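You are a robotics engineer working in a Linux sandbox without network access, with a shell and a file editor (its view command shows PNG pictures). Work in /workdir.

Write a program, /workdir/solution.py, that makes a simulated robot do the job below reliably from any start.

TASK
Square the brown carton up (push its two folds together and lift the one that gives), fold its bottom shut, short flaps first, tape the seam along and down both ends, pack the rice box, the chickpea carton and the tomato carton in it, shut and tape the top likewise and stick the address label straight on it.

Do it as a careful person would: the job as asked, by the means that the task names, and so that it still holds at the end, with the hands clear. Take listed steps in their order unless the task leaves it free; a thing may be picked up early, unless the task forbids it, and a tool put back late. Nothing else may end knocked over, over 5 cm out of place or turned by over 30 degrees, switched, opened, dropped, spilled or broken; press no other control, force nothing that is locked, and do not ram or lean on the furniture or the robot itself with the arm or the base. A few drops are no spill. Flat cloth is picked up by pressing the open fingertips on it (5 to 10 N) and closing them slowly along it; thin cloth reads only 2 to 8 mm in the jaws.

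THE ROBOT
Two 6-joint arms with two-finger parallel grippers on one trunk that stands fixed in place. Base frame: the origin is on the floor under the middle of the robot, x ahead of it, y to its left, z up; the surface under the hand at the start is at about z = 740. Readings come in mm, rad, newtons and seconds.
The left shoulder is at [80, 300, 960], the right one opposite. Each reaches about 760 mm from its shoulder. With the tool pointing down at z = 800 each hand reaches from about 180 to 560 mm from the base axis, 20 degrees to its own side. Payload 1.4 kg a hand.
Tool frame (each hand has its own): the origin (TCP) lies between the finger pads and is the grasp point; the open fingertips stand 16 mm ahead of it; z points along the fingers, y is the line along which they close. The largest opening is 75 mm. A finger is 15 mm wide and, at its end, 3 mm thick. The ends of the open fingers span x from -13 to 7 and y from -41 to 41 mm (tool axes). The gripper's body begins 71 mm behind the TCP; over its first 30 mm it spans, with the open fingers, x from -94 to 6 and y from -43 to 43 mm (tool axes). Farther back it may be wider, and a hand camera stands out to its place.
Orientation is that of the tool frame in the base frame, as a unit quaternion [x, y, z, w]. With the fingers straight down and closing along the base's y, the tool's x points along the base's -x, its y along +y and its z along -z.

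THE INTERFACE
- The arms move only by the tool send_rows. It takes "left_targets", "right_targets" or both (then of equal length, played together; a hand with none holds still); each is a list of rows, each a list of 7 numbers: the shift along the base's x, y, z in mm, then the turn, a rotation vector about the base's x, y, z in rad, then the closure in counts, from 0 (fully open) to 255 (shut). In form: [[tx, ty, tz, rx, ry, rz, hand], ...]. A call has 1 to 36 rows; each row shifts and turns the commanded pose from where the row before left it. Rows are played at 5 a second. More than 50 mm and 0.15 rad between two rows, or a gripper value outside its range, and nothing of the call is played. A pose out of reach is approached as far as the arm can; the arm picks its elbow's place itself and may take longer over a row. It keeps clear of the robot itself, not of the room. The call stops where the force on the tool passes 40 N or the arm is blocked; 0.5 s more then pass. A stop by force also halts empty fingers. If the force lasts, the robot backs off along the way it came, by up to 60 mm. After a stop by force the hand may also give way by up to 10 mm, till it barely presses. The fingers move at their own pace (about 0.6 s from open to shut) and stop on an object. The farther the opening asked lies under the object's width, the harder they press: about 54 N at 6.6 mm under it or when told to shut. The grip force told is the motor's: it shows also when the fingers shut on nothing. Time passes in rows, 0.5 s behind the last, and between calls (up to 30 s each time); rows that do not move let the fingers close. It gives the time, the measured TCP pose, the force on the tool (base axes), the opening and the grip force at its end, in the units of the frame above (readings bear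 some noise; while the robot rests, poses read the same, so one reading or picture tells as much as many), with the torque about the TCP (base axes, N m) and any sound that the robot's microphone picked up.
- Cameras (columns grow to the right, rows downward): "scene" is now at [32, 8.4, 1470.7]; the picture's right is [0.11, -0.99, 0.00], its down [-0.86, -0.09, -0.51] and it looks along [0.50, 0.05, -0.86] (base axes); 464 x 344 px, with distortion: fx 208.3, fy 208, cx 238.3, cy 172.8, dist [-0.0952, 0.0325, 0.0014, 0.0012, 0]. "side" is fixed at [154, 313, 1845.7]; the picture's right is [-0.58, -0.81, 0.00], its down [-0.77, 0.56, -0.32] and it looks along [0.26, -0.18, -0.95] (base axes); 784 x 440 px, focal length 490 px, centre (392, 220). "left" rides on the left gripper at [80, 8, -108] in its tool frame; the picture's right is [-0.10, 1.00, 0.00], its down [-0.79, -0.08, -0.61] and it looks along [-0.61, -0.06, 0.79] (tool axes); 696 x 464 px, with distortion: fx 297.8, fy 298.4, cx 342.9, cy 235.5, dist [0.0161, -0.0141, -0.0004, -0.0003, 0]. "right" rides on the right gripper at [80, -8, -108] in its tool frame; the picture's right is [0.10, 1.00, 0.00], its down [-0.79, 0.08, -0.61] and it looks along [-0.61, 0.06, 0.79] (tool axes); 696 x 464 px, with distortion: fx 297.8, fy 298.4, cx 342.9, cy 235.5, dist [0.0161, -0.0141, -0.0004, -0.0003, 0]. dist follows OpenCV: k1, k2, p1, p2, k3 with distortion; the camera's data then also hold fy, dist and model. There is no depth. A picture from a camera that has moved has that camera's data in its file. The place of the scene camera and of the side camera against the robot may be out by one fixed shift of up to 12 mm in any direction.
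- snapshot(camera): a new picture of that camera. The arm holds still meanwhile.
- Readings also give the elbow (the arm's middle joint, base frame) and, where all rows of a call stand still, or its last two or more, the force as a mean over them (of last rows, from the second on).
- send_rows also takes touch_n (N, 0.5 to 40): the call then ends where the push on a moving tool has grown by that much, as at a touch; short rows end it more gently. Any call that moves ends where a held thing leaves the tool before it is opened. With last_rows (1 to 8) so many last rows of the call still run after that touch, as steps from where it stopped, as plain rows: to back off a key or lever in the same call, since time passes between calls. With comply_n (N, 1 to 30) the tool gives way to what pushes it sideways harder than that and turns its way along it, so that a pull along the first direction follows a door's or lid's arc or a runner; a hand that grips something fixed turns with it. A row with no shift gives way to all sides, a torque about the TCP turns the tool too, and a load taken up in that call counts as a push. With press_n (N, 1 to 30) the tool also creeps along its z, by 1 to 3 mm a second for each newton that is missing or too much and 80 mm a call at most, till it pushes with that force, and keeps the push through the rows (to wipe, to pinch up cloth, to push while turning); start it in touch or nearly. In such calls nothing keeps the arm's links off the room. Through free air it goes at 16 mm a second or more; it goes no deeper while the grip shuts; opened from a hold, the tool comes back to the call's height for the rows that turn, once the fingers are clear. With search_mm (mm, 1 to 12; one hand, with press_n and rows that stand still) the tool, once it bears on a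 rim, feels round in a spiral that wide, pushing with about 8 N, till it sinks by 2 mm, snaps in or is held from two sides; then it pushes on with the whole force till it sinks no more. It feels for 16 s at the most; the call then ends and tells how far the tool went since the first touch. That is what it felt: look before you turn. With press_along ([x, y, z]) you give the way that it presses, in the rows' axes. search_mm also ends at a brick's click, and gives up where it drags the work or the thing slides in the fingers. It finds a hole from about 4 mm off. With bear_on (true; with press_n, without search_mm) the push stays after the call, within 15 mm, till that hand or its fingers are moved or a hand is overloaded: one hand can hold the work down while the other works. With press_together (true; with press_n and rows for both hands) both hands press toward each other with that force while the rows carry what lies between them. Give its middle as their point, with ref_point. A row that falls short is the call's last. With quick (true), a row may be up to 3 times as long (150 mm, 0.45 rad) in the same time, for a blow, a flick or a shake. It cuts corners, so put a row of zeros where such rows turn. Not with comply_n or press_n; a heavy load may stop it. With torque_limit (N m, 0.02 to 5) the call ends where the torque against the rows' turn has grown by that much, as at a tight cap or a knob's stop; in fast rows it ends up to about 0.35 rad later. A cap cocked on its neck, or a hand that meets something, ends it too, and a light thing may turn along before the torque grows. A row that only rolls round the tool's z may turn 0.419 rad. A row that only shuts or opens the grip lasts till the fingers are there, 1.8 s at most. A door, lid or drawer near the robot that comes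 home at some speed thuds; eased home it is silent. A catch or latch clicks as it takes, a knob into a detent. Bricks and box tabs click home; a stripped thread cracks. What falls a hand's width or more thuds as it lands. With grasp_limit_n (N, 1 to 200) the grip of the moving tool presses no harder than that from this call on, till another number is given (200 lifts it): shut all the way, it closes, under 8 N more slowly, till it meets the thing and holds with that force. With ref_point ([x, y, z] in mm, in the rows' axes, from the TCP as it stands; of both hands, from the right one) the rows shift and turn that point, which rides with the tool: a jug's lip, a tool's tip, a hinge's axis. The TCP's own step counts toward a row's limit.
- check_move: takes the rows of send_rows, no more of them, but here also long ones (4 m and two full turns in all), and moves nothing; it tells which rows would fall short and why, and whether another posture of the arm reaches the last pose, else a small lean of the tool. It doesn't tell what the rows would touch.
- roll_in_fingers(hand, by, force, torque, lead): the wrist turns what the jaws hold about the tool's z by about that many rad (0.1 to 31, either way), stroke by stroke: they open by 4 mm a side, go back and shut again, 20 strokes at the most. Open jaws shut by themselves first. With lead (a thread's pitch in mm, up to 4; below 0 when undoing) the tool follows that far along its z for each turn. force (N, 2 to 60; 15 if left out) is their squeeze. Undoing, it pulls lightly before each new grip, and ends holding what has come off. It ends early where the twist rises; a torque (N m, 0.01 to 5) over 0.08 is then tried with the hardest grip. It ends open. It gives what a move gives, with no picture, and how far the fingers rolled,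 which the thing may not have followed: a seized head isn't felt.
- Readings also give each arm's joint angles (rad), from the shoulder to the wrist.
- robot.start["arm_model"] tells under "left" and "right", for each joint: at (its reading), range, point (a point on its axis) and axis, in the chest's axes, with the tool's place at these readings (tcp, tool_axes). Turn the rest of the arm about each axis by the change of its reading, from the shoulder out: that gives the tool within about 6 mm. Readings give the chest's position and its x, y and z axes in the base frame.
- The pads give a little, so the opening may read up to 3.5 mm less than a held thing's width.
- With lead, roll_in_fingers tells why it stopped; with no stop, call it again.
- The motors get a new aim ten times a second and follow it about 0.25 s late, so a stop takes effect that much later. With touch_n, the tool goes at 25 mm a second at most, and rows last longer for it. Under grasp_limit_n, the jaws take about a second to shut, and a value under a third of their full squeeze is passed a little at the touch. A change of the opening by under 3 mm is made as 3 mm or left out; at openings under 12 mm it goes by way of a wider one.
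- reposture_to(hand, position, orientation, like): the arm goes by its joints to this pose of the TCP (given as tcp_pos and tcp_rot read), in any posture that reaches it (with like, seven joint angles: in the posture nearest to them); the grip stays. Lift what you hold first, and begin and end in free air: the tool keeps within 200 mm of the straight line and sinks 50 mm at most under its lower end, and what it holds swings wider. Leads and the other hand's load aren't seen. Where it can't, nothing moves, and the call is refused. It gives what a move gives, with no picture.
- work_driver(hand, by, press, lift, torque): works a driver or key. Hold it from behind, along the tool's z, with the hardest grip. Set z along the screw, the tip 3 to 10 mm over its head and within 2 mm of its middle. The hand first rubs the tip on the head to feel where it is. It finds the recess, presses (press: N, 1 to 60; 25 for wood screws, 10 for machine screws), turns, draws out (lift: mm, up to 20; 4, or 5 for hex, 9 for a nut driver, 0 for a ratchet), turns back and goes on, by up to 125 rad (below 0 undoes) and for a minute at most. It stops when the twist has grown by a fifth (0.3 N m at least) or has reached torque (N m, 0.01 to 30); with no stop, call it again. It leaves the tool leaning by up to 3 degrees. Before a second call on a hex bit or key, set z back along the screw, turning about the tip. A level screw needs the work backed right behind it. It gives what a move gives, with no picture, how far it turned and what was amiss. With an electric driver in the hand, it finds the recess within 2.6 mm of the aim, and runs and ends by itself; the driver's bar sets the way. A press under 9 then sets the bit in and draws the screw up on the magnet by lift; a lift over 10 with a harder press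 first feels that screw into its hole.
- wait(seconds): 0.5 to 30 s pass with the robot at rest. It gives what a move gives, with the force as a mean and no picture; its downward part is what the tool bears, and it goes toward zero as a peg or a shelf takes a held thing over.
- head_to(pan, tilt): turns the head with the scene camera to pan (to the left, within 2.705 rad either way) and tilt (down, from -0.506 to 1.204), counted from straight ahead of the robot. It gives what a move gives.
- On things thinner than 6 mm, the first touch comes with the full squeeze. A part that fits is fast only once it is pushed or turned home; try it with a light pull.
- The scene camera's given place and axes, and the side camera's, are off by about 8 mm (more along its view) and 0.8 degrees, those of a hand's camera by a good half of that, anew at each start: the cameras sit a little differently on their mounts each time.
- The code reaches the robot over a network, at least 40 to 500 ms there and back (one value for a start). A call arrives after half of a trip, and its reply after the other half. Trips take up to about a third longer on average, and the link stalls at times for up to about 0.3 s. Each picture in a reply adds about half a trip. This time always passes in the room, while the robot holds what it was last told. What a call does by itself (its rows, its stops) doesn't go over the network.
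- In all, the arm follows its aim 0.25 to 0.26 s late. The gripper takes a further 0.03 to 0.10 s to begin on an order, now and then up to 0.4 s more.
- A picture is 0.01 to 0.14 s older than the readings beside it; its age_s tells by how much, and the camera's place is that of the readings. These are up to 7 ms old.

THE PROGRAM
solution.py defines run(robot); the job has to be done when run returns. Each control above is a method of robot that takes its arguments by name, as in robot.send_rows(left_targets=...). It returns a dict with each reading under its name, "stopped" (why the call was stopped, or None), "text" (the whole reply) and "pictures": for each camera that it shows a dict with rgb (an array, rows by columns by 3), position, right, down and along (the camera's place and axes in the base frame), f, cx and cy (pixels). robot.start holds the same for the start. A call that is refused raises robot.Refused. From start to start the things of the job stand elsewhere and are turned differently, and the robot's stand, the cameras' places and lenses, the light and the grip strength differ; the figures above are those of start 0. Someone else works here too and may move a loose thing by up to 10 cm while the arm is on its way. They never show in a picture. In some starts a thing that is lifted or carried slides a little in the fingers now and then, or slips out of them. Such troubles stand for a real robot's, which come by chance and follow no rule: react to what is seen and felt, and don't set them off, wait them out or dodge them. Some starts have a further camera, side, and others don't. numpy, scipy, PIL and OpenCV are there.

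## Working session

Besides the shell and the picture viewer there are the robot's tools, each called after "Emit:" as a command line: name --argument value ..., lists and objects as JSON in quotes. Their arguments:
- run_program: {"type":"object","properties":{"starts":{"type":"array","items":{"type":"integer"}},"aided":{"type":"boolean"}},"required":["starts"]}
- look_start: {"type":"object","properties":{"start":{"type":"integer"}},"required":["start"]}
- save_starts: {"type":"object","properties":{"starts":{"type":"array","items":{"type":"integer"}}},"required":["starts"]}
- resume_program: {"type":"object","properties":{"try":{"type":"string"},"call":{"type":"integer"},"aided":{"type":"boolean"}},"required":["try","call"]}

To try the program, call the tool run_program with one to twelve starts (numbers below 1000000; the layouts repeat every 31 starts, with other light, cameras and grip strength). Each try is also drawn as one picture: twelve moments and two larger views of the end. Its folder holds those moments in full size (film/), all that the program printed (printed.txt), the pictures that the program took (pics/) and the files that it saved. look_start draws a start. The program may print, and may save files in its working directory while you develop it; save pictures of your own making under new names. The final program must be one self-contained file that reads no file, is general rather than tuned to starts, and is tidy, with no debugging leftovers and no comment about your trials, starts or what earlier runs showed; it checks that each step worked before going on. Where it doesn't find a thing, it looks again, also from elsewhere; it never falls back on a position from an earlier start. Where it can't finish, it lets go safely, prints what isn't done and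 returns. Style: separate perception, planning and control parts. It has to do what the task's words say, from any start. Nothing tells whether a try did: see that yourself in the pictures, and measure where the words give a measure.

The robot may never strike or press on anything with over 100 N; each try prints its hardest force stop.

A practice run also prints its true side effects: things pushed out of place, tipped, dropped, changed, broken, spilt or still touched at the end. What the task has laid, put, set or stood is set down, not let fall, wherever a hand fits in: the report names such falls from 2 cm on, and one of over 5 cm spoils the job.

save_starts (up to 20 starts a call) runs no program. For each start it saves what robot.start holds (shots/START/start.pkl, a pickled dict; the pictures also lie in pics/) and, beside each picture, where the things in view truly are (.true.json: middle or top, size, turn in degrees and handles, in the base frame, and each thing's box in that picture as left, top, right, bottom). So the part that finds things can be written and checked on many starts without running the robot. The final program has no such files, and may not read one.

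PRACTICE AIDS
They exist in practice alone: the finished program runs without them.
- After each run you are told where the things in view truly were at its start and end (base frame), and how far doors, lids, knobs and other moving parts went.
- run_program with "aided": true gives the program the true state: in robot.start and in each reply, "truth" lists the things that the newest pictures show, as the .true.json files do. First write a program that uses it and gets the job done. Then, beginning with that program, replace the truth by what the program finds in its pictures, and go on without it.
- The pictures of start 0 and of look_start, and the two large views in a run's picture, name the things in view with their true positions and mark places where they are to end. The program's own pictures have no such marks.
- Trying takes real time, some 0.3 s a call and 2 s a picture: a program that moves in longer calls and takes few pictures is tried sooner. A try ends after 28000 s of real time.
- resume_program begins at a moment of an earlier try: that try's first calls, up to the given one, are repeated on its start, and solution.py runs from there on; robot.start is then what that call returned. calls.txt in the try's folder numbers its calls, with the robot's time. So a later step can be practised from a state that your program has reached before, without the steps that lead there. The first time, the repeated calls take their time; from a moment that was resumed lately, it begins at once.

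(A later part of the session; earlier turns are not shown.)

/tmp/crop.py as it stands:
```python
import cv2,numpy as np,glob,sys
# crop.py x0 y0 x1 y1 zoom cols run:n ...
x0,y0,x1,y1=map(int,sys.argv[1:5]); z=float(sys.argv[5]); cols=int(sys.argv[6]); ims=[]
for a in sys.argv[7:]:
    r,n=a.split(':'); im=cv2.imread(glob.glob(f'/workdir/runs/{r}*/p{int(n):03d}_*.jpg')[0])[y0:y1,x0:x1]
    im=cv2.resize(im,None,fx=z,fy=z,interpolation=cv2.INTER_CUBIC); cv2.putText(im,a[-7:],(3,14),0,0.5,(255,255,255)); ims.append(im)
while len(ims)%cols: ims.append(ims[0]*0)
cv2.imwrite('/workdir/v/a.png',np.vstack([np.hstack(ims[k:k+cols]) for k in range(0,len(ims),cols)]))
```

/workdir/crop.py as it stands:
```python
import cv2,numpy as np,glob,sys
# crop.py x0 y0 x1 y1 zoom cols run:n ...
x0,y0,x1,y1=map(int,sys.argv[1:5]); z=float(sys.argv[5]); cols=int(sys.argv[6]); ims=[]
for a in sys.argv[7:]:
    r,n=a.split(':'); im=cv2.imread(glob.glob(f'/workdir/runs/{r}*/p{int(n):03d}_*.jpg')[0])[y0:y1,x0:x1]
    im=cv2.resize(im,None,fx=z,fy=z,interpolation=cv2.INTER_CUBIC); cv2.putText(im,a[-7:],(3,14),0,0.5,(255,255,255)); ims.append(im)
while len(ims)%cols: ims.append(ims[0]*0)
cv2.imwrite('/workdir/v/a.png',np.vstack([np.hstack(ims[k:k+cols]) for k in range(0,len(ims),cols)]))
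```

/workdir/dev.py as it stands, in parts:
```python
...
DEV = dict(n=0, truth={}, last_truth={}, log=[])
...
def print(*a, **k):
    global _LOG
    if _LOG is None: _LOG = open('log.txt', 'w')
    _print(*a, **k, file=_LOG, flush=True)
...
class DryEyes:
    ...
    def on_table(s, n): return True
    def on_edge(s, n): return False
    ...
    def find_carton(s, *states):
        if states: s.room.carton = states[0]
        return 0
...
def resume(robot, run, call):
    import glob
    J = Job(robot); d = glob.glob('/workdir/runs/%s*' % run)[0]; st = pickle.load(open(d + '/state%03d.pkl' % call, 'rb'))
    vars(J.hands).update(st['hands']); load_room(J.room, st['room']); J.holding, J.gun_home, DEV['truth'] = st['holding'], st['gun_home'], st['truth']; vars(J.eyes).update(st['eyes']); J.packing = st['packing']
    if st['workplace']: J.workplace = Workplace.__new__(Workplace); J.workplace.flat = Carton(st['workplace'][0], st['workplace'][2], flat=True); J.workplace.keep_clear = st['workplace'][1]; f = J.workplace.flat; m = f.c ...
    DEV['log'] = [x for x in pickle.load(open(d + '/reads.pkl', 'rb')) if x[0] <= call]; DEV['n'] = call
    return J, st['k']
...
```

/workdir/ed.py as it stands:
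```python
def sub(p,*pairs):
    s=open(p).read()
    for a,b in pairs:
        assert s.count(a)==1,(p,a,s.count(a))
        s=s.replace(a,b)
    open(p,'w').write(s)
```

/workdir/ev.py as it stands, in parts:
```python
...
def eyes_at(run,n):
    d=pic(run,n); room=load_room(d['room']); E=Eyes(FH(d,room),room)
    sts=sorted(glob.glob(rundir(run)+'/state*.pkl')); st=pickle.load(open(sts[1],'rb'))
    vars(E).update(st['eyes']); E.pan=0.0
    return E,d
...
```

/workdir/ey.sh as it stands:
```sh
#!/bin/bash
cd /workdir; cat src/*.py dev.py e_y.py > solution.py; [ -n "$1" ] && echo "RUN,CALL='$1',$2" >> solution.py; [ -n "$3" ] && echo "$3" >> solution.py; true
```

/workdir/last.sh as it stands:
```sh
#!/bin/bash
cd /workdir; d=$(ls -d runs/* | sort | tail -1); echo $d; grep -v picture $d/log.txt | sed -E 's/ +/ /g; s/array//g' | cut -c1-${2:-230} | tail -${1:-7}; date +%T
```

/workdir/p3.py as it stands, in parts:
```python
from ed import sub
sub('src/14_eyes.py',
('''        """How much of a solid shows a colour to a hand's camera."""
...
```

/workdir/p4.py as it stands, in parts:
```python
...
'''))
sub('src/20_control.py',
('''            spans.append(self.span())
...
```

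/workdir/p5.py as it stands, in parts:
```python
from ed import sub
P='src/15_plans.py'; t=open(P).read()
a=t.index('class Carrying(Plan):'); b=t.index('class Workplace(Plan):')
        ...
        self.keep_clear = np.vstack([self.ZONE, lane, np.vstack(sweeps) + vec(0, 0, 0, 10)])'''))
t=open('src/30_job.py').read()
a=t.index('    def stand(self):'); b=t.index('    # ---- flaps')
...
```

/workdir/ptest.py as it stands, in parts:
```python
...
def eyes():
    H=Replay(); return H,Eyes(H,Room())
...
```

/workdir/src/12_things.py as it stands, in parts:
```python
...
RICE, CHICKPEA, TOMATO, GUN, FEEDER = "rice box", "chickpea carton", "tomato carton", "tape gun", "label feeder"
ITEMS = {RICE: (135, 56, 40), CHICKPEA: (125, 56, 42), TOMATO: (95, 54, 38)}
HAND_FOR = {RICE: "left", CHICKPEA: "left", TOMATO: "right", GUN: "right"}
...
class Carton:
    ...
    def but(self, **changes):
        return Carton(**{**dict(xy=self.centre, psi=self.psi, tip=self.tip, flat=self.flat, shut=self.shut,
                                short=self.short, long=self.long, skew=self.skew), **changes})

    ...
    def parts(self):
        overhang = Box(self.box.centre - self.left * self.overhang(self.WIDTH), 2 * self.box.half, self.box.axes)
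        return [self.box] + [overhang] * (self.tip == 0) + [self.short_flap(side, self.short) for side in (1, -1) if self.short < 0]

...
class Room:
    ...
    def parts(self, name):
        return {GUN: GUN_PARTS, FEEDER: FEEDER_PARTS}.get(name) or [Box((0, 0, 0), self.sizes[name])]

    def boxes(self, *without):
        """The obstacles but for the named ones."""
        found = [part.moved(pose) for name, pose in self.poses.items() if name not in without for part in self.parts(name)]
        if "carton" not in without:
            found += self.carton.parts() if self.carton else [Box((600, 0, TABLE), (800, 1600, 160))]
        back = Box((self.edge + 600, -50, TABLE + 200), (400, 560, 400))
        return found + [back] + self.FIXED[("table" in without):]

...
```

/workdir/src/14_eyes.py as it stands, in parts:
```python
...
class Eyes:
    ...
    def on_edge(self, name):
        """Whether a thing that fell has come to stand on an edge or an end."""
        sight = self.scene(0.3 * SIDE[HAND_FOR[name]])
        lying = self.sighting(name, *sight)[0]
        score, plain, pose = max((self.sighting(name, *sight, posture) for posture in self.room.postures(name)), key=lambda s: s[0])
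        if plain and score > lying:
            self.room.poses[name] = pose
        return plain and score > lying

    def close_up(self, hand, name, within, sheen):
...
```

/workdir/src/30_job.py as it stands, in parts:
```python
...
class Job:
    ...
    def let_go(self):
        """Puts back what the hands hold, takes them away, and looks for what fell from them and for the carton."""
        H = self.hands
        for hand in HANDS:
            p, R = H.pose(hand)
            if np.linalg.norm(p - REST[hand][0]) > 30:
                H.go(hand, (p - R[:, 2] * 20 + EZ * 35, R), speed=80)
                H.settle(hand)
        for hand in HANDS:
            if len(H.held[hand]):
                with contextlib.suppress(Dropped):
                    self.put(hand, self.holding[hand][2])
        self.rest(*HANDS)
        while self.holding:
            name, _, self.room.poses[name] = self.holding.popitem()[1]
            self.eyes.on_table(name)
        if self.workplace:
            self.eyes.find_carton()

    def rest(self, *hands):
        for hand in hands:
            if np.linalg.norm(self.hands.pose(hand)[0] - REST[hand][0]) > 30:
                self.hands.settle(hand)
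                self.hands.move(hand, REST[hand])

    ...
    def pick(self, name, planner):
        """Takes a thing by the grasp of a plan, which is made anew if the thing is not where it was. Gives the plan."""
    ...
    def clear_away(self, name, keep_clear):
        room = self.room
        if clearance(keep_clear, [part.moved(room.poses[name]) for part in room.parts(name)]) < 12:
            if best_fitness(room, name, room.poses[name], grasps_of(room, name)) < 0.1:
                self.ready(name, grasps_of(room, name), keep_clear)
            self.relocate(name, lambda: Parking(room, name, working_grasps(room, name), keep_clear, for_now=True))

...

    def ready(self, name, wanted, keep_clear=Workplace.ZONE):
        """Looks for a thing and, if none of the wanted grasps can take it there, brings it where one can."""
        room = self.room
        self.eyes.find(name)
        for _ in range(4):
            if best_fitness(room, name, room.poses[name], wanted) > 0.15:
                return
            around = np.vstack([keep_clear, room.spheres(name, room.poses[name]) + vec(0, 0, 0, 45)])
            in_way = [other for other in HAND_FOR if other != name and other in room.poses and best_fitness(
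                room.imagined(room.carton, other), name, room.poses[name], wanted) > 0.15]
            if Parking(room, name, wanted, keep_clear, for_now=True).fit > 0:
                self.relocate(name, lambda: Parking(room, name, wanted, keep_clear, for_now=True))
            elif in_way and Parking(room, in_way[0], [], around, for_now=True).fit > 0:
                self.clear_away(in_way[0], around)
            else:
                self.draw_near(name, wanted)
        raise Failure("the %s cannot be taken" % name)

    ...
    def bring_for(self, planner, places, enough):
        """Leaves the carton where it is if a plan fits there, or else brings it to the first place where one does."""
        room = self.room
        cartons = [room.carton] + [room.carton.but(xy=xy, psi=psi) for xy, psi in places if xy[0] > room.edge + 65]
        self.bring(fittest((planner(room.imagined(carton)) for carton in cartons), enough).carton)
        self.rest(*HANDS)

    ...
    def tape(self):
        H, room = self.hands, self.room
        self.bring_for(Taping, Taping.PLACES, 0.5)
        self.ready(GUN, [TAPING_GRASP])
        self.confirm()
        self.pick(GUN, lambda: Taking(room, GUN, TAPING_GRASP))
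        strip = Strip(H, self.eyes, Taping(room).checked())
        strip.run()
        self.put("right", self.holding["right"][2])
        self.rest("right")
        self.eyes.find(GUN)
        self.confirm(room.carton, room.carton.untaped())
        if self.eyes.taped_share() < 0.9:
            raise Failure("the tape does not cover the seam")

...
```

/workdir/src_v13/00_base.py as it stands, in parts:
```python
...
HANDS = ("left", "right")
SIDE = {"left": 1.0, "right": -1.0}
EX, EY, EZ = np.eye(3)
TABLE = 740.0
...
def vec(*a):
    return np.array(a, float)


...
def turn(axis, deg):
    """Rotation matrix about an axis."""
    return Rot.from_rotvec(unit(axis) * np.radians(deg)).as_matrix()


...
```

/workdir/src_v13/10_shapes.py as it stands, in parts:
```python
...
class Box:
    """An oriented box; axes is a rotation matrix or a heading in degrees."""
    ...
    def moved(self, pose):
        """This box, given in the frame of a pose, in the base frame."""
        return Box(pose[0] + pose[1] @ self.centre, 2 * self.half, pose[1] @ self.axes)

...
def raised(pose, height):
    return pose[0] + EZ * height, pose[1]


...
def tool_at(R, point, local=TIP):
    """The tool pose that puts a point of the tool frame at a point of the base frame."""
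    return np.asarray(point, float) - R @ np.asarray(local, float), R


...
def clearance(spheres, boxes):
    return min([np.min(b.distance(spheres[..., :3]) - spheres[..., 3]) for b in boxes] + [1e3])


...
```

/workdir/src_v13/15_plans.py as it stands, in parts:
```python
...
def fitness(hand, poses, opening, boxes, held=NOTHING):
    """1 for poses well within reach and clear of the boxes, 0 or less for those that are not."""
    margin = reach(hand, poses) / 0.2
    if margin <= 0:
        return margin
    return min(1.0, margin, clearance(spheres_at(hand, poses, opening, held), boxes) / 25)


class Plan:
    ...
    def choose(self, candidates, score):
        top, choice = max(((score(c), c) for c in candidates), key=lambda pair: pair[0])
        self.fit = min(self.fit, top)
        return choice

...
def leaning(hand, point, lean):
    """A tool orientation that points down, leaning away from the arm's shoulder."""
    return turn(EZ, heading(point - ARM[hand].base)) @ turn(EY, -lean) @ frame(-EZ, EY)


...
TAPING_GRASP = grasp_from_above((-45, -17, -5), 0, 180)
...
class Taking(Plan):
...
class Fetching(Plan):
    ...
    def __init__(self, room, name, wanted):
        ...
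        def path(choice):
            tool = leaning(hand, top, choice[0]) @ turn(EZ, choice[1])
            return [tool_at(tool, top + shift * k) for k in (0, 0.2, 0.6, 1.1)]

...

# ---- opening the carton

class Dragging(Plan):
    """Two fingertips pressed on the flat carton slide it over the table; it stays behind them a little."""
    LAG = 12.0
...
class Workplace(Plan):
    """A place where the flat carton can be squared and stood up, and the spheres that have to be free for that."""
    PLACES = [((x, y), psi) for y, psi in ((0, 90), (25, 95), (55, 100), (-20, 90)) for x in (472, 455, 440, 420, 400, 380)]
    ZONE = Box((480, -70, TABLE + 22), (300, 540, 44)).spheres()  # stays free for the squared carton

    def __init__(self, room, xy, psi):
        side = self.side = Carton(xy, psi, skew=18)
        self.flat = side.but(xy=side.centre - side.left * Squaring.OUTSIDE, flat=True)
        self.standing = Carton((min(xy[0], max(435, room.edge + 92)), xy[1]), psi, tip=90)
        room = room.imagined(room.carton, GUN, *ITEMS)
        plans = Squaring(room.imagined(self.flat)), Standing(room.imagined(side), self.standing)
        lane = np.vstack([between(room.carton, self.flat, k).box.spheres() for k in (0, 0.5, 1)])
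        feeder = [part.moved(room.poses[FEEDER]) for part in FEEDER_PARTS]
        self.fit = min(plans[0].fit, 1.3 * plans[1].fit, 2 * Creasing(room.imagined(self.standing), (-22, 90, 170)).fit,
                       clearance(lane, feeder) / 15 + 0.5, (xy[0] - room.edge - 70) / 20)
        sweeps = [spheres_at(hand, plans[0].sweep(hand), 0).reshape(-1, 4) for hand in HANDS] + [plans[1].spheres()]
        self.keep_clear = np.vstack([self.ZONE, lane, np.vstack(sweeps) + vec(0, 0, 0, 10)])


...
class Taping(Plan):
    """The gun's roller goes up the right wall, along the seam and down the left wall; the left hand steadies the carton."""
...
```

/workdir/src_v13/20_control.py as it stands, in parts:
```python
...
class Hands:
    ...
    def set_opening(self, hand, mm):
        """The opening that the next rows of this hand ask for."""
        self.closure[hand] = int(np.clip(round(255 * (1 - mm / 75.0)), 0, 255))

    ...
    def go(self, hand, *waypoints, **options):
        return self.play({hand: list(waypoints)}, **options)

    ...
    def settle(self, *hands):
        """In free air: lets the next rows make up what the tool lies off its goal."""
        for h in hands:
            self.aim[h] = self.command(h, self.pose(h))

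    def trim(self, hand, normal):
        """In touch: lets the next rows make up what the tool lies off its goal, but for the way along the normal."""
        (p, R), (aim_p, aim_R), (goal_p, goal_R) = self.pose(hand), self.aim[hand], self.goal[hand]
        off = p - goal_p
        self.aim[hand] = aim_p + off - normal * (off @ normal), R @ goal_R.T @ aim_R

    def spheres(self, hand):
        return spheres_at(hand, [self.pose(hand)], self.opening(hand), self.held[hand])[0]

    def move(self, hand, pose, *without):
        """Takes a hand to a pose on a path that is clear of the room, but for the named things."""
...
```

```bash
cd /workdir && python3 - <<'E'
exec(open('ed.py').read())
sub('src/14_eyes.py',
('''        """Whether a thing that fell has come to stand on an edge or an end."""
''','''        """Whether a thing that fell may stand on an edge or an end; an item that stands can look like one that lies."""
'''),
('''        if plain and score > lying:
            self.room.poses[name] = pose
        return plain and score > lying
''','''        stands = plain and score > lying * (0.9 if name in ITEMS else 1.0)
        if stands:
            self.room.poses[name] = pose
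        return stands
'''))
sub('src/15_plans.py',
('''

# ---- opening the carton
''','''

class Toppling(Plan):
    """A fingertip that passes through the top of a standing thing lays it down, the gun on its plate."""

    def __init__(self, room, name):
        hand, others = HAND_FOR[name], room.boxes(name, "table")
        part = room.parts(name)[name == GUN].moved(room.poses[name])
        high = raised(part.pose, part.centre[2] - TABLE - 22)[0]

        def space(way):
            lands = (part.centre + way * (high[2] - TABLE)) * vec(1, 1, 0) + EZ * (TABLE + 25)
            return min(clearance(np.append(lands, 30)[None], others), lands[0] - room.edge - 30) / 60

        def path(choice):
            tool = leaning(hand, high, choice[0]) @ turn(EZ, choice[1])
            return [tool_at(tool, high + way * d) for d in (-65, 50)]

        way = self.choose([part.axes[:, 2] * k for k in ((-1,) if name == GUN else (-1, 1))], space)
        self.path = path(self.choose(itertools.product(range(0, 60, 5), (-90, 0, 90)), lambda c: min(0.6, fitness(
            hand, path(c) + [raised(pose, 70) for pose in path(c)], 0, others)) - c[0] / 300 - abs(c[1]) / 9000))


# ---- opening the carton
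'''),
('''    ZONE = Box((480, -70, TABLE + 22), (300, 540, 44)).spheres()  # stays free for the squared carton
''','''    ZONE = Box((480, -70, TABLE + 22), (300, 540, 44)).spheres()  # stays free for the squared carton
    BEHIND = ZONE + vec(220, 0, 0, 0)  # where that would hide a thing
'''))
sub('src/30_job.py',
('''        while self.holding:
            name, _, self.room.poses[name] = self.holding.popitem()[1]
            self.eyes.on_table(name)
        if self.workplace:
            self.eyes.find_carton()
''','''        if self.workplace:
            self.eyes.find_carton()
        while self.holding:
            name, _, self.room.poses[name] = self.holding.popitem()[1]
            self.lay_down(name)
'''),
('''    def ready(self, name, wanted''','''    def lay_down(self, name):
        """Looks for a thing that fell, and tips it over if it stands."""
        H, hand = self.hands, HAND_FOR[name]
        for _ in range(2 if name == GUN else 1):
            plan = self.eyes.on_edge(name) and Toppling(self.room, name)
            print('   on edge', plan and plan.fit)  # DEV
            if not plan or plan.fit <= 0:
                break
            H.set_opening(hand, 0)
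            H.move(hand, raised(plan.path[0], 70))
            H.go(hand, plan.path[0], speed=80, rest=1)
            H.go(hand, plan.path[1], raised(plan.path[1], 70), speed=60)
            self.rest(hand)
        self.eyes.on_table(name)

    def ready(self, name, wanted'''),
('''        self.bring_for(Taping, Taping.PLACES, 0.5)
        self.ready(GUN''','''        if room.poses[GUN][0][0] > room.carton.centre[0] + 100:
            self.clear_away(GUN, np.vstack([Workplace.ZONE, Workplace.BEHIND]))
        self.bring_for(Taping, Taping.PLACES, 0.5)
        self.ready(GUN'''))
s=open('src/20_control.py').read()
a=s.index('    def trim('); b=s.index('    def spheres(')
open('src/20_control.py','w').write(s[:a]+s[b:])
E
grep -n "trim" src/*.py dev.py
cat > t_top.py <<'E'
exec(open('/workdir/ev.py').read())
for run,n,name in (('101_start366',185,GUN),('093_start332',213,GUN),('093_start319',369,TOMATO),('093_start314',321,RICE)):
    E,d=eyes_at(run,n); E.pan=0.3*SIDE[HAND_FOR[name]]
    if run=='101_start366': E.room.carton=E.room.carton.but(xy=(445.3,-55),psi=113.4)
    st=E.on_edge(name); P=Toppling(E.room,name)
    t=d['truth'].get({GUN:'red tape gun'}.get(name,name))
    print(run,st,E.room.poses[name][0],E.room.poses[name][1][:,2],t and (t['centre'],t['yaw']),round(P.fit,2),[p[0] for p in P.path],P.path[0][1][:,2], E.room.edge)
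E
python3 t_top.py; grep -n -B3 -A3 "Dropped" runs/093_start332/log.txt | cut -c1-150 | tail -16; grep -n "MARK" runs/093_start332/log.txt runs/093_start319/log.txt | cut -c1-100 | tail -22;  grep -n -B1 -A5 "Dropped" runs/093_start319/log.txt | cut -c1-150 | head -30
```

```text
101_start366 True [ 580.1 -276.6  819.5] [-0.8 -0.6  0. ] None -0.76 [array([ 498.3, -291.2,  838. ]), array([ 593.8, -227. ,  838. ])] [ 0.8  0.1 -0.6] 222.0
093_start332 True [ 478.5 -570.1  789.7] [-1.   0.1  0. ] ([479.0, -579.0, 789.0], 85.0) 0.56 [array([ 413.5, -528.4,  843.8]), array([ 528.2, -537.1,  843.8])] [ 0.2 -0.1 -1. ] 276.0
093_start319 True [ 507.6 -327.4  787.5] [-0.8  0.5  0. ] ([512.0, -330.0, 787.0], 41.0) 0.57 [array([ 451.9, -290.7,  828.9]), array([ 548.1, -353.7,  828.9])] [ 0.1 -0.  -1. ] 314.0
093_start314 True [373.3 465.8 807.5] [-0.6 -0.8  0. ] ([396.0, 495.0, 760.0], 49.0) 0.6 [array([336.3, 413.5, 869. ]), array([403.4, 506.9, 869. ])] [ 0.  0. -1.] 272.0
49- 29 t 54.9 | l [526 389 837] e[-4.4 0.7 -7.2] r[0 1 0] F[1 0 -3] o55.6 
50- 30 t 56.8 | l [544 421 836] e[-6.1 2.5 -4.7] r[0 1 0] F[-3 0 -2] o55.6 
51- 31 t 58.5 | l [548 419 795] e[0. 0. 0.] r[0 0 0] F[-2 -1 1] o25.5 stopped in row 4 (left hand): the held thing left the tool; the commanded pose i
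52:!!! Dropped('the left hand lost what it held')
53- 32 t 60.2 | l [539 419 847] e[-4.4 -2.8 -4.4] r[0 1 0] F[0 0 -1] o0.0 
54- 33 t 64.1 | l [135 565 990] e[1.3 4.6 3.5] r[0 0 0] F[1 1 0] o0.0 
55- 34 picture scene
--
300-208 t495.8 | l [448 -60 993] e[16.9 -24.4 28.1] r[-8 -4 -2] F[-1 0 -1] o74.9 
301-209 t502.5 | l [135 565 990] e[0.8 -0.8 0.7] r[0 0 0] F[0 -1 -1] o74.9 
302-210 t504.3 | r [492 -381 1192] e[-2.2 -0.8 2. ] r[0 0 0] F[-2 0 0] o0.0 
303:!!! Dropped('the right hand lost what it held')
304-211 t505.8 | r [470 -384 1227] e[0.4 -1.4 0.2] r[0 0 0] F[1 0 1] o0.0 
305-212 t510.3 | r [135 -565 990] e[-1.4 0.5 3.7] r[0 0 0] F[0 2 0] o0.0 
306-213 picture scene
runs/093_start332/log.txt:1:=== MARK 0 step 0 find the things t 0
runs/093_start332/log.txt:16:=== MARK 6 step 1 make room t 9
runs/093_start332/log.txt:103:=== MARK 66 step 2 square the carton t 130
runs/093_start332/log.txt:153:=== MARK 100 step 3 stand it bottom up t 210
runs/093_start332/log.txt:174:=== MARK 114 step 4 fold the short bottom flaps t 241
runs/093_start332/log.txt:191:=== MARK 127 step 5 fold the long bottom flaps t 280
runs/093_start332/log.txt:264:=== MARK 183 step 6 tape the bottom t 440
runs/093_start319/log.txt:1:=== MARK 0 step 0 find the things t 0
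runs/093_start319/log.txt:16:=== MARK 6 step 1 make room t 8
runs/093_start319/log.txt:61:=== MARK 37 step 2 square the carton t 82
runs/093_start319/log.txt:111:=== MARK 71 step 3 stand it bottom up t 161
runs/093_start319/log.txt:132:=== MARK 85 step 4 fold the short bottom flaps t 192
runs/093_start319/log.txt:148:=== MARK 97 step 5 fold the long bottom flaps t 231
runs/093_start319/log.txt:221:=== MARK 153 step 6 tape the bottom t 391
runs/093_start319/log.txt:360:=== MARK 238 step 7 turn the carton over t 588
runs/093_start319/log.txt:421:=== MARK 277 step 8 spread the short top flaps t 660
runs/093_start319/log.txt:450:=== MARK 297 step 9 pack the rice box t 717
runs/093_start319/log.txt:481:=== MARK 318 step 10 pack the chickpea carton t 760
runs/093_start319/log.txt:512:=== MARK 339 step 11 pack the tomato carton t 803
550-366 t856.4 | r [494 -262 951] e[0. 0. 0.] r[0 0 0] F[2 -1 1] o13.8 stopped in row 8 (right hand): the held thing left the tool; the commanded pose
551:!!! Dropped('the right hand lost what it held')
552-367 t858.0 | r [491 -265 1006] e[3.8 0.8 0. ] r[0 -1 0] F[-2 0 0] o0.0 
553-368 t862.9 | r [135 -565 990] e[-4.6 -0.7 0.6] r[1 -1 0] F[0 -1 1] o0.0 
554-369 picture scene
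555-   saw toma [ 531 -341  -32] [0.68, 0.29] ERR [ 18.7 -10.9 -28. ] -73
556-370 picture scene
```

```bash
cd /workdir && python3 - <<'E'
exec(open('ed.py').read())
sub('src/15_plans.py',
('return min(clearance(np.append(lands, 30)[None], others), lands[0] - room.edge - 30) / 60','return min(max(clearance(np.append(lands, 30)[None], others), 6), lands[0] - room.edge - 30) / 60'))
E
python3 t_top.py | cut -c1-200
cat > e_y.py <<'E'
def exp(robot):
    J,k=resume(robot,RUN,CALL); H,room=J.hands,J.room
    DEV['n']=212; H.closure['right']=255
    for h in HANDS: H.settle(h)
    J.holding['right']=(GUN,TAPING_GRASP,room.poses[GUN])
    J.let_go()
    J.ready(GUN,[TAPING_GRASP]); J.pick(GUN,lambda: Taking(room,GUN,TAPING_GRASP)); J.let_go()
E
./ey.sh 093_start332 183; sed -n 208,214p runs/093_start332/calls.txt | cut -c1-120
```

```text
101_start366 True [ 580.1 -276.6  819.5] [-0.8 -0.6  0. ] None 0.03 [array([ 498.3, -291.2,  838. ]), array([ 593.8, -227. ,  838. ])] [ 0.8  0.1 -0.6] 222.0
093_start332 True [ 478.5 -570.1  789.7] [-1.   0.1  0. ] ([479.0, -579.0, 789.0], 85.0) 0.56 [array([ 413.5, -528.4,  843.8]), array([ 528.2, -537.1,  843.8])] [ 0.2 -0.1 -1. ] 276.0
093_start319 True [ 507.6 -327.4  787.5] [-0.8  0.5  0. ] ([512.0, -330.0, 787.0], 41.0) 0.57 [array([ 451.9, -290.7,  828.9]), array([ 548.1, -353.7,  828.9])] [ 0.1 -0.  -1. ] 314.0
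093_start314 True [373.3 465.8 807.5] [-0.6 -0.8  0. ] ([396.0, 495.0, 760.0], 49.0) 0.6 [array([336.3, 413.5, 869. ]), array([403.4, 506.9, 869. ])] [ 0.  0. -1.] 272.0
208 495.8 s send_rows
209 502.5 s send_rows
210 504.3 s send_rows
211 505.8 s send_rows
212 510.3 s send_rows
213 510.6 s snapshot
214 513.0 s head_to
```

Emit:
resume_program --try "093_start332" --call 212 --aided true

```text
start 332: the program ran to its end; ended at 584 s after 27 calls; force stops 0; side effects: none; picture: runs/102_start332/film.png
truly, at the start (base frame, mm): brown carton middle [506.0, 90.0, 742.0], turned -83.0 degrees; rice box middle [521.0, 387.0, 760.0], turned -166.0 degrees; brown carton inside top [462.0, 85.0, 828.0], turned -83.0 degrees; chickpea carton middle [478.0, 285.0, 761.0], turned 11.0 degrees; tomato carton middle [485.0, -436.0, 759.0], turned -102.0 degrees; address label middle [674.0, 339.0, 815.0], turned -94.0 degrees; brown carton back bottom flap middle [433.0, -90.0, 752.0], turned to 0.0 degrees (shut 90.0, open 0.0); brown carton front bottom flap middle [413.0, 79.0, 742.0], turned to 0.0 degrees (shut 90.0, open 0.0); brown carton left bottom flap middle [413.0, 114.0, 749.0], turned to 0.0 degrees (shut 90.0, open 0.0); brown carton right bottom flap middle [441.0, -124.0, 745.0], turned to -0.0 degrees (shut 90.0, open 0.0); brown carton back wall middle [526.0, -79.0, 752.0], turned to 178.0 degrees (shut 90.0, open 0.0); brown carton left wall middle [502.0, 125.0, 749.0], turned to 2.0 degrees (shut 90.0, open 0.0); brown carton back top flap middle [619.0, -67.0, 752.0], turned to 0.0 degrees (shut 90.0, open 0.0); red tape gun middle [517.0, -261.0, 769.0], turned -14.0 degrees; brown carton front top flap middle [599.0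, 101.0, 742.0], turned to 0.0 degrees (shut 90.0, open 0.0); brown carton left top flap middle [591.0, 136.0, 749.0], turned to 0.0 degrees (shut 90.0, open 0.0)
truly, at the end (base frame, mm): brown carton middle [367.0, -134.0, 876.0], turned -83.0 degrees; rice box middle [540.0, 422.0, 760.0], turned -180.0 degrees; brown carton inside top [453.0, -123.0, 921.0], turned -83.0 degrees; chickpea carton middle [356.0, 400.0, 761.0], turned 31.0 degrees; tomato carton middle [357.0, -476.0, 759.0], turned -100.0 degrees; address label middle [674.0, 339.0, 815.0], turned -94.0 degrees
truly, parts that move: brown carton back bottom flap turns from 90 (shut) to 0 (open) degrees: 0 at the start, 0 to 90.4 on the way, 51.4 at the end; brown carton front bottom flap turns from 90 (shut) to 0 (open) degrees: 0 at the start, -0.7 to 90.3 on the way, 53.4 at the end; brown carton left bottom flap turns from 90 (shut) to 0 (open) degrees: 0 at the start, 0 to 172 on the way, 93.1 at the end; brown carton right bottom flap turns from 90 (shut) to 0 (open) degrees: -0 at the start, -0 to 172 on the way, 95.2 at the end; brown carton back wall turns from 90 (shut) to 0 (open) degrees: 178 at the start, 45 to 178 on the way, 91.9 at the end; brown carton left wall turns from 90 (shut) to 0 (open) degrees: 2 at the start, 2 to 135 on the way, 88.1 at the end; brown carton back top flap turns from 90 (shut) to 0 (open) degrees: 0 at the start, -0.2 to 3.2 on the way, 1.6 at the end; brown carton front top flap turns from 90 (shut) to 0 (open) degrees: 0 at the start, -0.7 to 5.1 on the way, 0.6 at the end
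```

```bash
cd /workdir && ./last.sh 60 170
```

```text
runs/102_start332
 C=0 tip 90 [ 454.8 -123.4] 96.4 (50.0, 50.0) (3861 0.72 0.86) 
 saw tape [ 475 -574 77] [0.05, 0.02, 45.73] ERR [ -3.6 4.8 -20. ] -8
 saw tape [ 522 -545 73] [0.4, 0.21, 365.21] ERR [ 42.5 34.2 -20. ] -12
 saw tape [ 481 -539 85] [0.66, 0.42, 565.94] ERR [ 1.9 40. -20. ] 0
 saw tape [ 478 -542 63] [0.27, -0.12, 295.34] ERR [ -0.6 37. -20. ] -22
 saw tape [ 470 -551 -47] [0.37, -0.03, 154.71] ERR [ -9. 28.5 -20. ] -132
 on edge 0.5399999999999999
216 t520.5 | r [413 -530 913] e[0.1 2.1 -3.1] r[0 -1 0] F[-2 0 0] o0.0 
217 t522.5 | r [413 -530 843] e[0.4 0.4 0. ] r[0 0 0] F[0 0 0] o0.0 
218 t526.6 | r [528 -541 913] e[1. -1.2 -1.3] r[0 0 0] F[-2 1 -1] o0.0 
219 t531.7 | r [135 -565 990] e[0.8 -0.1 -1.2] r[0 0 0] F[1 -2 1] o0.0 
 saw tape [ 518 -571 49] [0.3, 0.43, 280.14] 
 saw tape [ 555 -559 54] [0.35, 0.31, 338.89] 
 saw tape [ 553 -553 50] [0.73, 0.64, 716.45] 
 saw tape [ 546 -556 24] [0.53, 0.36, 548.83] 
 saw tape [ 523 -561 -59] [0.57, 0.64, 264.02] 
 on edge 0.49
221 t539.5 | r [497 -506 912] e[-2.5 -0.6 2.3] r[0 0 0] F[-2 1 0] o0.0 
222 t541.5 | r [497 -506 842] e[3. 0.1 0.8] r[0 0 0] F[-1 0 0] o0.0 
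223 t545.8 | r [585 -581 912] e[2.9 2.5 -3.2] r[0 0 0] F[-1 0 -1] o0.0 
224 t551.0 | r [135 -565 990] e[-0.2 -2.2 2. ] r[0 1 0] F[1 0 0] o0.0 
 saw tape [ 567 -606 26] [0.32, 0.48, 369.77] 
 saw tape [ 567 -606 26] [0.33, 0.49, 376.77] 
 plan Fetching 0.53
228 t560.0 | r [590 -579 863] e[1.3 0.7 0.8] r[1 0 0] F[-4 2 -1] o0.0 
229 t561.5 | r [590 -579 833] e[14.9 -11.6 20.9] r[-4 -4 0] F[-3 2 11] o0.0 
230 t562.9 | r [608 -593 857] e[0. 0. 0.] r[0 0 0] F[-1 0 0] o0.0 TOUCH1r
231 t565.6 | r [568 -562 831] e[24.2 -8.9 20.2] r[-3 -6 1] F[0 4 12] o0.0 
232 t569.9 | r [441 -527 826] e[-2.1 2. -5.4] r[1 1 -1] F[2 0 0] o0.0 
233 t571.7 | r [439 -525 890] e[-2.1 0.8 -6.3] r[1 1 0] F[1 1 -1] o0.0 
234 t577.0 | r [135 -565 990] e[0.9 0.3 0.9] r[0 0 0] F[0 -1 0] o0.0 
 saw tape [ 537 -590 23] [0.04, -0.04, 47.08] 
 saw tape [430 708 -47] [-1.0, -1.0, -inf] 
 saw tape [ 549 -603 55] [0.5, 0.0, 242.58] 
!!! Traceback (most recent call last):
 File "solution.py", line 2833, in run
 try: exp(robot)
 ~~~^^^^^^^
 File "solution.py", line 2841, in exp
 J.ready(GUN,[TAPING_GRASP]); J.pick(GUN,lambda: Taking(room,GUN,TAPING_GRASP)); J.let_go()
 ~~~~~~~^^^^^^^^^^^^^^^^^^^^
 File "solution.py", line 2091, in ready
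 self.draw_near(name, wanted)
 ~~~~~~~~~~~~~~^^^^^^^^^^^^^^
 File "solution.py", line 2059, in draw_near
 self.eyes.find(name)
 ~~~~~~~~~~~~~~^^^^^^
 File "solution.py", line 799, in find
 raise Failure("the %s is not to be seen" % name)
<run_path>.Failure: the tape gun is not to be seen

08:21:55
```

```bash
cd /workdir; ls runs/102_start332 | grep jpg | tr '\n' ' '; python3 crop.py 250 60 420 200 3 4 102_start332:215 102_start332:220 102_start332:225 102_start332:235; ls runs/102_start332/film
```

```text
p213_scene.jpg p215_scene.jpg p220_scene.jpg p226_scene.jpg p227_scene.jpg p235_scene.jpg p237_scene.jpg p239_scene.jpg 00_0s.png
01_31s.png
02_57s.png
03_102s.png
04_138s.png
05_173s.png
06_222s.png
07_285s.png
08_365s.png
09_511s.png
10_554s.png
11_584s.pngTraceback (most recent call last):
  File "/workdir/crop.py", line 5, in <module>
    r,n=a.split(':'); im=cv2.imread(glob.glob(f'/workdir/runs/{r}*/p{int(n):03d}_*.jpg')[0])[y0:y1,x0:x1]
                                    ~~~~~~~~~~~~~~~~~~~~~~~~~~~~~~~~~~~~~~~~~~~~~~~~~~~~^^^
IndexError: list index out of range
```

View /workdir/v/a.png

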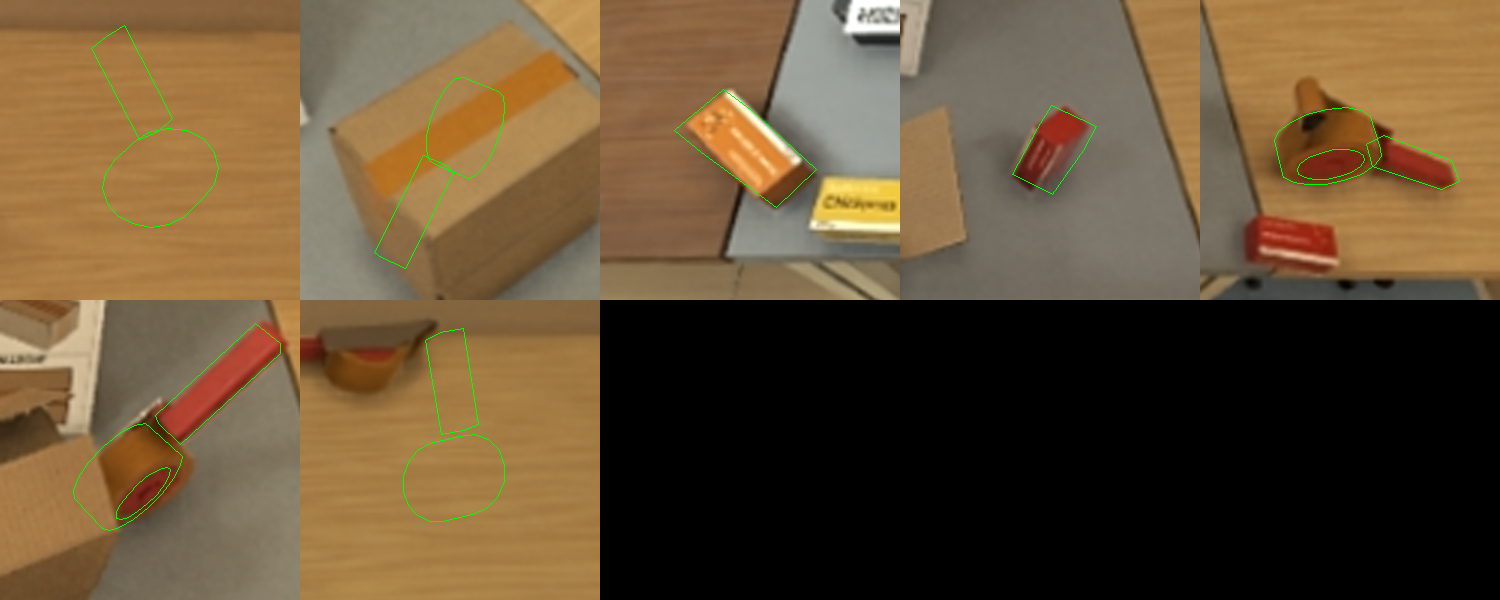

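```bash
cd /workdir && python3 crop.py 250 50 420 200 3 4 102_start332:215 102_start332:220 102_start332:226 102_start332:239
```

```text
(no output)
```

View /workdir/v/a.png

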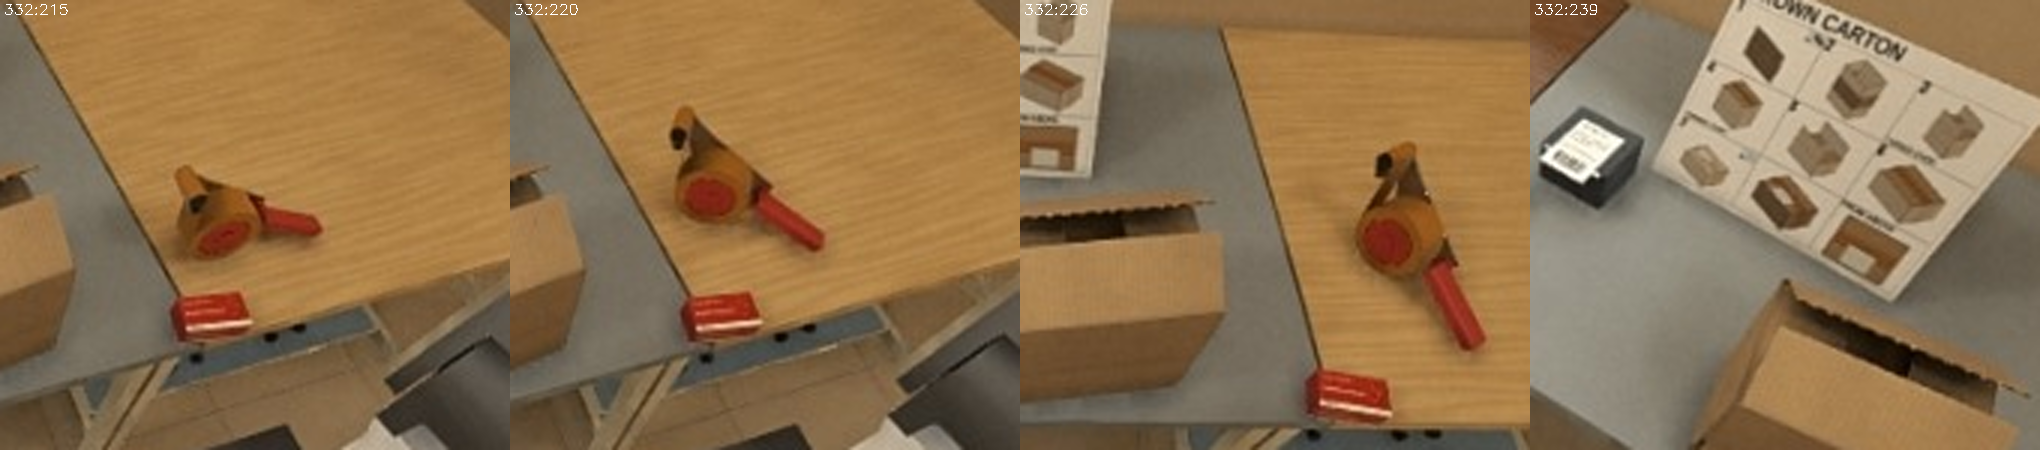

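```bash
cd /workdir && python3 - <<'E'
exec(open('ed.py').read())
sub('src/15_plans.py',
('''    """A fingertip that passes through the top of a standing thing lays it down, the gun on its plate."""''',
 '''    """A fingertip that rises through the top of a standing thing lays it down, the gun on its plate."""'''),
('high = raised(part.pose, part.centre[2] - TABLE - 22)[0]','top = raised(part.pose, part.centre[2] - TABLE)[0]'),
('way * (high[2] - TABLE))','way * (top[2] - TABLE - 20))'),
('''leaning(hand, high, choice[0]) @ turn(EZ, choice[1])
            return [tool_at(tool, high + way * d) for d in (-65, 50)]''','''leaning(hand, top, choice[0]) @ turn(EZ, choice[1])
            return [tool_at(tool, top + way * d - EZ * under) for d, under in ((-65, 42), (-40, 42), (-5, 8), (60, 2))]'''))
sub('src/30_job.py',
('H.go(hand, plan.path[1], raised(plan.path[1], 70), speed=60)','H.go(hand, *plan.path[1:], raised(plan.path[-1], 70), speed=60)'))
E
./ey.sh 093_start332 183
```

```text
(no output)
```

Emit:
resume_program --try "093_start332" --call 212 --aided true

```text
start 332: the program ran to its end; ended at 590 s after 36 calls; force stops 0; side effects: none; picture: runs/103_start332/film.png
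truly, at the start (base frame, mm): brown carton middle [506.0, 90.0, 742.0], turned -83.0 degrees; rice box middle [521.0, 387.0, 760.0], turned -166.0 degrees; brown carton inside top [462.0, 85.0, 828.0], turned -83.0 degrees; chickpea carton middle [478.0, 285.0, 761.0], turned 11.0 degrees; tomato carton middle [485.0, -436.0, 759.0], turned -102.0 degrees; address label middle [674.0, 339.0, 815.0], turned -94.0 degrees; brown carton back bottom flap middle [433.0, -90.0, 752.0], turned to 0.0 degrees (shut 90.0, open 0.0); brown carton front bottom flap middle [413.0, 79.0, 742.0], turned to 0.0 degrees (shut 90.0, open 0.0); brown carton left bottom flap middle [413.0, 114.0, 749.0], turned to 0.0 degrees (shut 90.0, open 0.0); brown carton right bottom flap middle [441.0, -124.0, 745.0], turned to -0.0 degrees (shut 90.0, open 0.0); brown carton back wall middle [526.0, -79.0, 752.0], turned to 178.0 degrees (shut 90.0, open 0.0); brown carton left wall middle [502.0, 125.0, 749.0], turned to 2.0 degrees (shut 90.0, open 0.0); brown carton back top flap middle [619.0, -67.0, 752.0], turned to 0.0 degrees (shut 90.0, open 0.0); red tape gun middle [517.0, -261.0, 769.0], turned -14.0 degrees; brown carton front top flap middle [599.0, 101.0, 742.0], turned to 0.0 degrees (shut 90.0, open 0.0); brown carton left top flap middle [591.0, 136.0, 749.0], turned to 0.0 degrees (shut 90.0, open 0.0)
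truly, at the end (base frame, mm): brown carton middle [367.0, -134.0, 876.0], turned -83.0 degrees; rice box middle [540.0, 422.0, 760.0], turned -180.0 degrees; brown carton inside top [453.0, -123.0, 921.0], turned -83.0 degrees; chickpea carton middle [356.0, 400.0, 761.0], turned 31.0 degrees; tomato carton middle [357.0, -476.0, 759.0], turned -100.0 degrees; address label middle [674.0, 339.0, 815.0], turned -94.0 degrees
truly, parts that move: brown carton back bottom flap turns from 90 (shut) to 0 (open) degrees: 0 at the start, 0 to 51.4 on the way, 51.4 at the end; brown carton front bottom flap turns from 90 (shut) to 0 (open) degrees: 0 at the start, 0 to 53.4 on the way, 53.4 at the end; brown carton left bottom flap turns from 90 (shut) to 0 (open) degrees: 0 at the start, 0 to 93.1 on the way, 93.1 at the end; brown carton right bottom flap turns from 90 (shut) to 0 (open) degrees: -0 at the start, -0 to 95.2 on the way, 95.2 at the end; brown carton back wall turns from 90 (shut) to 0 (open) degrees: 178 at the start, 91.9 to 178 on the way, 91.9 at the end; brown carton left wall turns from 90 (shut) to 0 (open) degrees: 2 at the start, 2 to 88.1 on the way, 88.1 at the end; brown carton back top flap turns from 90 (shut) to 0 (open) degrees: 0 at the start, 0 to 0 on the way, 0 at the end; brown carton front top flap turns from 90 (shut) to 0 (open) degrees: 0 at the start, 0 to 0.6 on the way, 0.6 at the end
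```

```bash
cd /workdir && ./last.sh 60 150
```

```text
runs/103_start332
 C=0 tip 90 [ 454.8 -123.4] 96.5 (50.0, 50.0) (3858 0.72 0.86) 
 saw tape [ 474 -576 77] [0.05, 0.02, 47.17] ERR [ -4.7 3.2 -20. ] -8
 saw tape [ 524 -547 71] [0.41, 0.2, 368.16] ERR [ 45.5 32. -20. ] -13
 saw tape [ 481 -538 85] [0.65, 0.42, 554.55] ERR [ 2. 40.6 -20. ] 0
 saw tape [ 479 -541 63] [0.28, -0.1, 300.22] ERR [ -0.4 38.2 -20. ] -21
 saw tape [ 470 -550 -47] [0.37, 0.02, 155.28] ERR [ -9.4 29.3 -20. ] -132
 on edge 0.5399999999999999
216 t518.4 | r [412 -531 893] e[-0.2 3.1 -4.5] r[0 1 0] F[-2 0 0] o0.0 
217 t520.4 | r [412 -531 823] e[0. -0.5 1.3] r[0 0 0] F[0 0 0] o0.0 
218 t525.3 | r [537 -543 933] e[0.8 -0.4 -0.2] r[0 0 0] F[-3 2 -2] o0.0 
219 t528.5 | r [135 -565 990] e[1.4 -1.8 -1.2] r[0 0 0] F[1 -2 1] o0.0 
 saw tape [ 585 -589 69] [0.63, 0.5, 546.65] 
 saw tape [ 596 -532 86] [0.31, 0.35, 248.09] 
 saw tape [ 610 -557 71] [0.35, 0.42, 306.95] 
 saw tape [ 603 -570 40] [0.23, 0.14, 229.27] 
 saw tape [ 589 -571 2] [0.3, 0.34, 247.34] 
 on edge False
 saw tape [ 585 -586 69] [0.63, 0.49, 680.71] 
 saw tape [ 585 -586 69] [0.63, 0.5, 681.38] 
 plan Fetching 0.54
224 t541.0 | r [587 -547 863] e[-3.9 -2. 4.6] r[0 0 0] F[3 -1 0] o0.0 
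225 t542.4 | r [587 -547 833] e[0.6 -0.6 -0.9] r[0 0 0] F[-1 -1 0] o0.0 
226 t544.6 | r [588 -549 812] e[0. 0. 0.] r[0 0 0] F[-1 1 0] o0.0 TOUCH2r
227 t546.6 | r [567 -532 790] e[19.4 -13.5 17.8] r[-5 -5 0] F[0 -2 12] o0.0 
228 t551.7 | r [467 -376 788] e[36.2 -16.7 18.1] r[-6 -8 1] F[3 -4 13] o0.0 
229 t553.8 | r [504 -393 877] e[1.8 6.6 -3.4] r[0 0 0] F[1 0 -1] o0.0 
230 t558.2 | r [135 -565 990] e[1.8 -2. 1.8] r[0 0 0] F[-1 -1 0] o0.0 
 saw tape [ 506 -432 71] [0.54, 0.54, 597.49] 
 plan Taking 1.0
232 t562.5 | r [507 -480 839] e[-3.8 3.1 2.4] r[0 0 0] F[2 -1 -1] o60.5 
 saw tape [ 514 -439 65] [0.73, 0.92] ERR [ 5.4 -2.8 2. ] -4
234 t565.0 | r [510 -487 814] e[0.7 -2.1 0.8] r[0 0 0] F[-1 1 0] o60.5 
 saw tape [ 514 -438 65] [0.61, 0.8] ERR [ 5. -2.3 -0.2] -3
236 t567.8 | r [510 -486 799] e[0.4 -1. -0.8] r[0 0 0] F[1 -1 0] o60.5 
237 t570.6 | r [510 -485 760] e[0. 0. 0.] r[0 0 0] F[-1 0 0] o60.5 TOUCH2r
 table felt 2.6
238 t571.9 | r [510 -486 766] e[0.2 0.2 -2.3] r[0 0 0] F[1 0 0] o60.5 
239 t574.1 | r [510 -486 766] e[1.2 -1. -2.1] r[0 0 0] F[2 -2 0] o21.7 
240 t575.8 | r [513 -481 842] e[-1.5 -8. -8. ] r[-2 1 0] F[1 -1 -5] o21.7 
241 t577.4 | r [514 -483 894] e[-0.7 -6.6 -7.8] r[-2 1 0] F[0 0 -4] o21.7 
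242 t578.7 | r [513 -481 837] e[-1.8 -8.4 -2.7] r[-2 1 0] F[-2 0 -4] o22.0 
243 t580.4 | r [513 -481 784] e[-3.7 -5.4 -3.4] r[-2 1 0] F[0 0 -4] o21.7 
244 t582.3 | r [509 -487 764] e[0. 0. 0.] r[0 0 0] F[0 0 -1] o21.7 TOUCH1r
 rests -2.3999999999999773
245 t584.3 | r [509 -487 764] e[-0.2 0.4 -0.5] r[0 0 0] F[1 -1 0] o59.8 
246 t585.8 | r [510 -486 841] e[-1.1 -0.3 -3.5] r[0 0 0] F[3 -2 0] o59.8 
247 t589.1 | r [135 -565 990] e[0. 0.4 1.6] r[0 0 0] F[0 -1 1] o59.8 
 C=0 tip 90 [ 455. -128.4] 96.7 (50.0, 50.0) (3951 0.74 0.84) 
08:35:17
```

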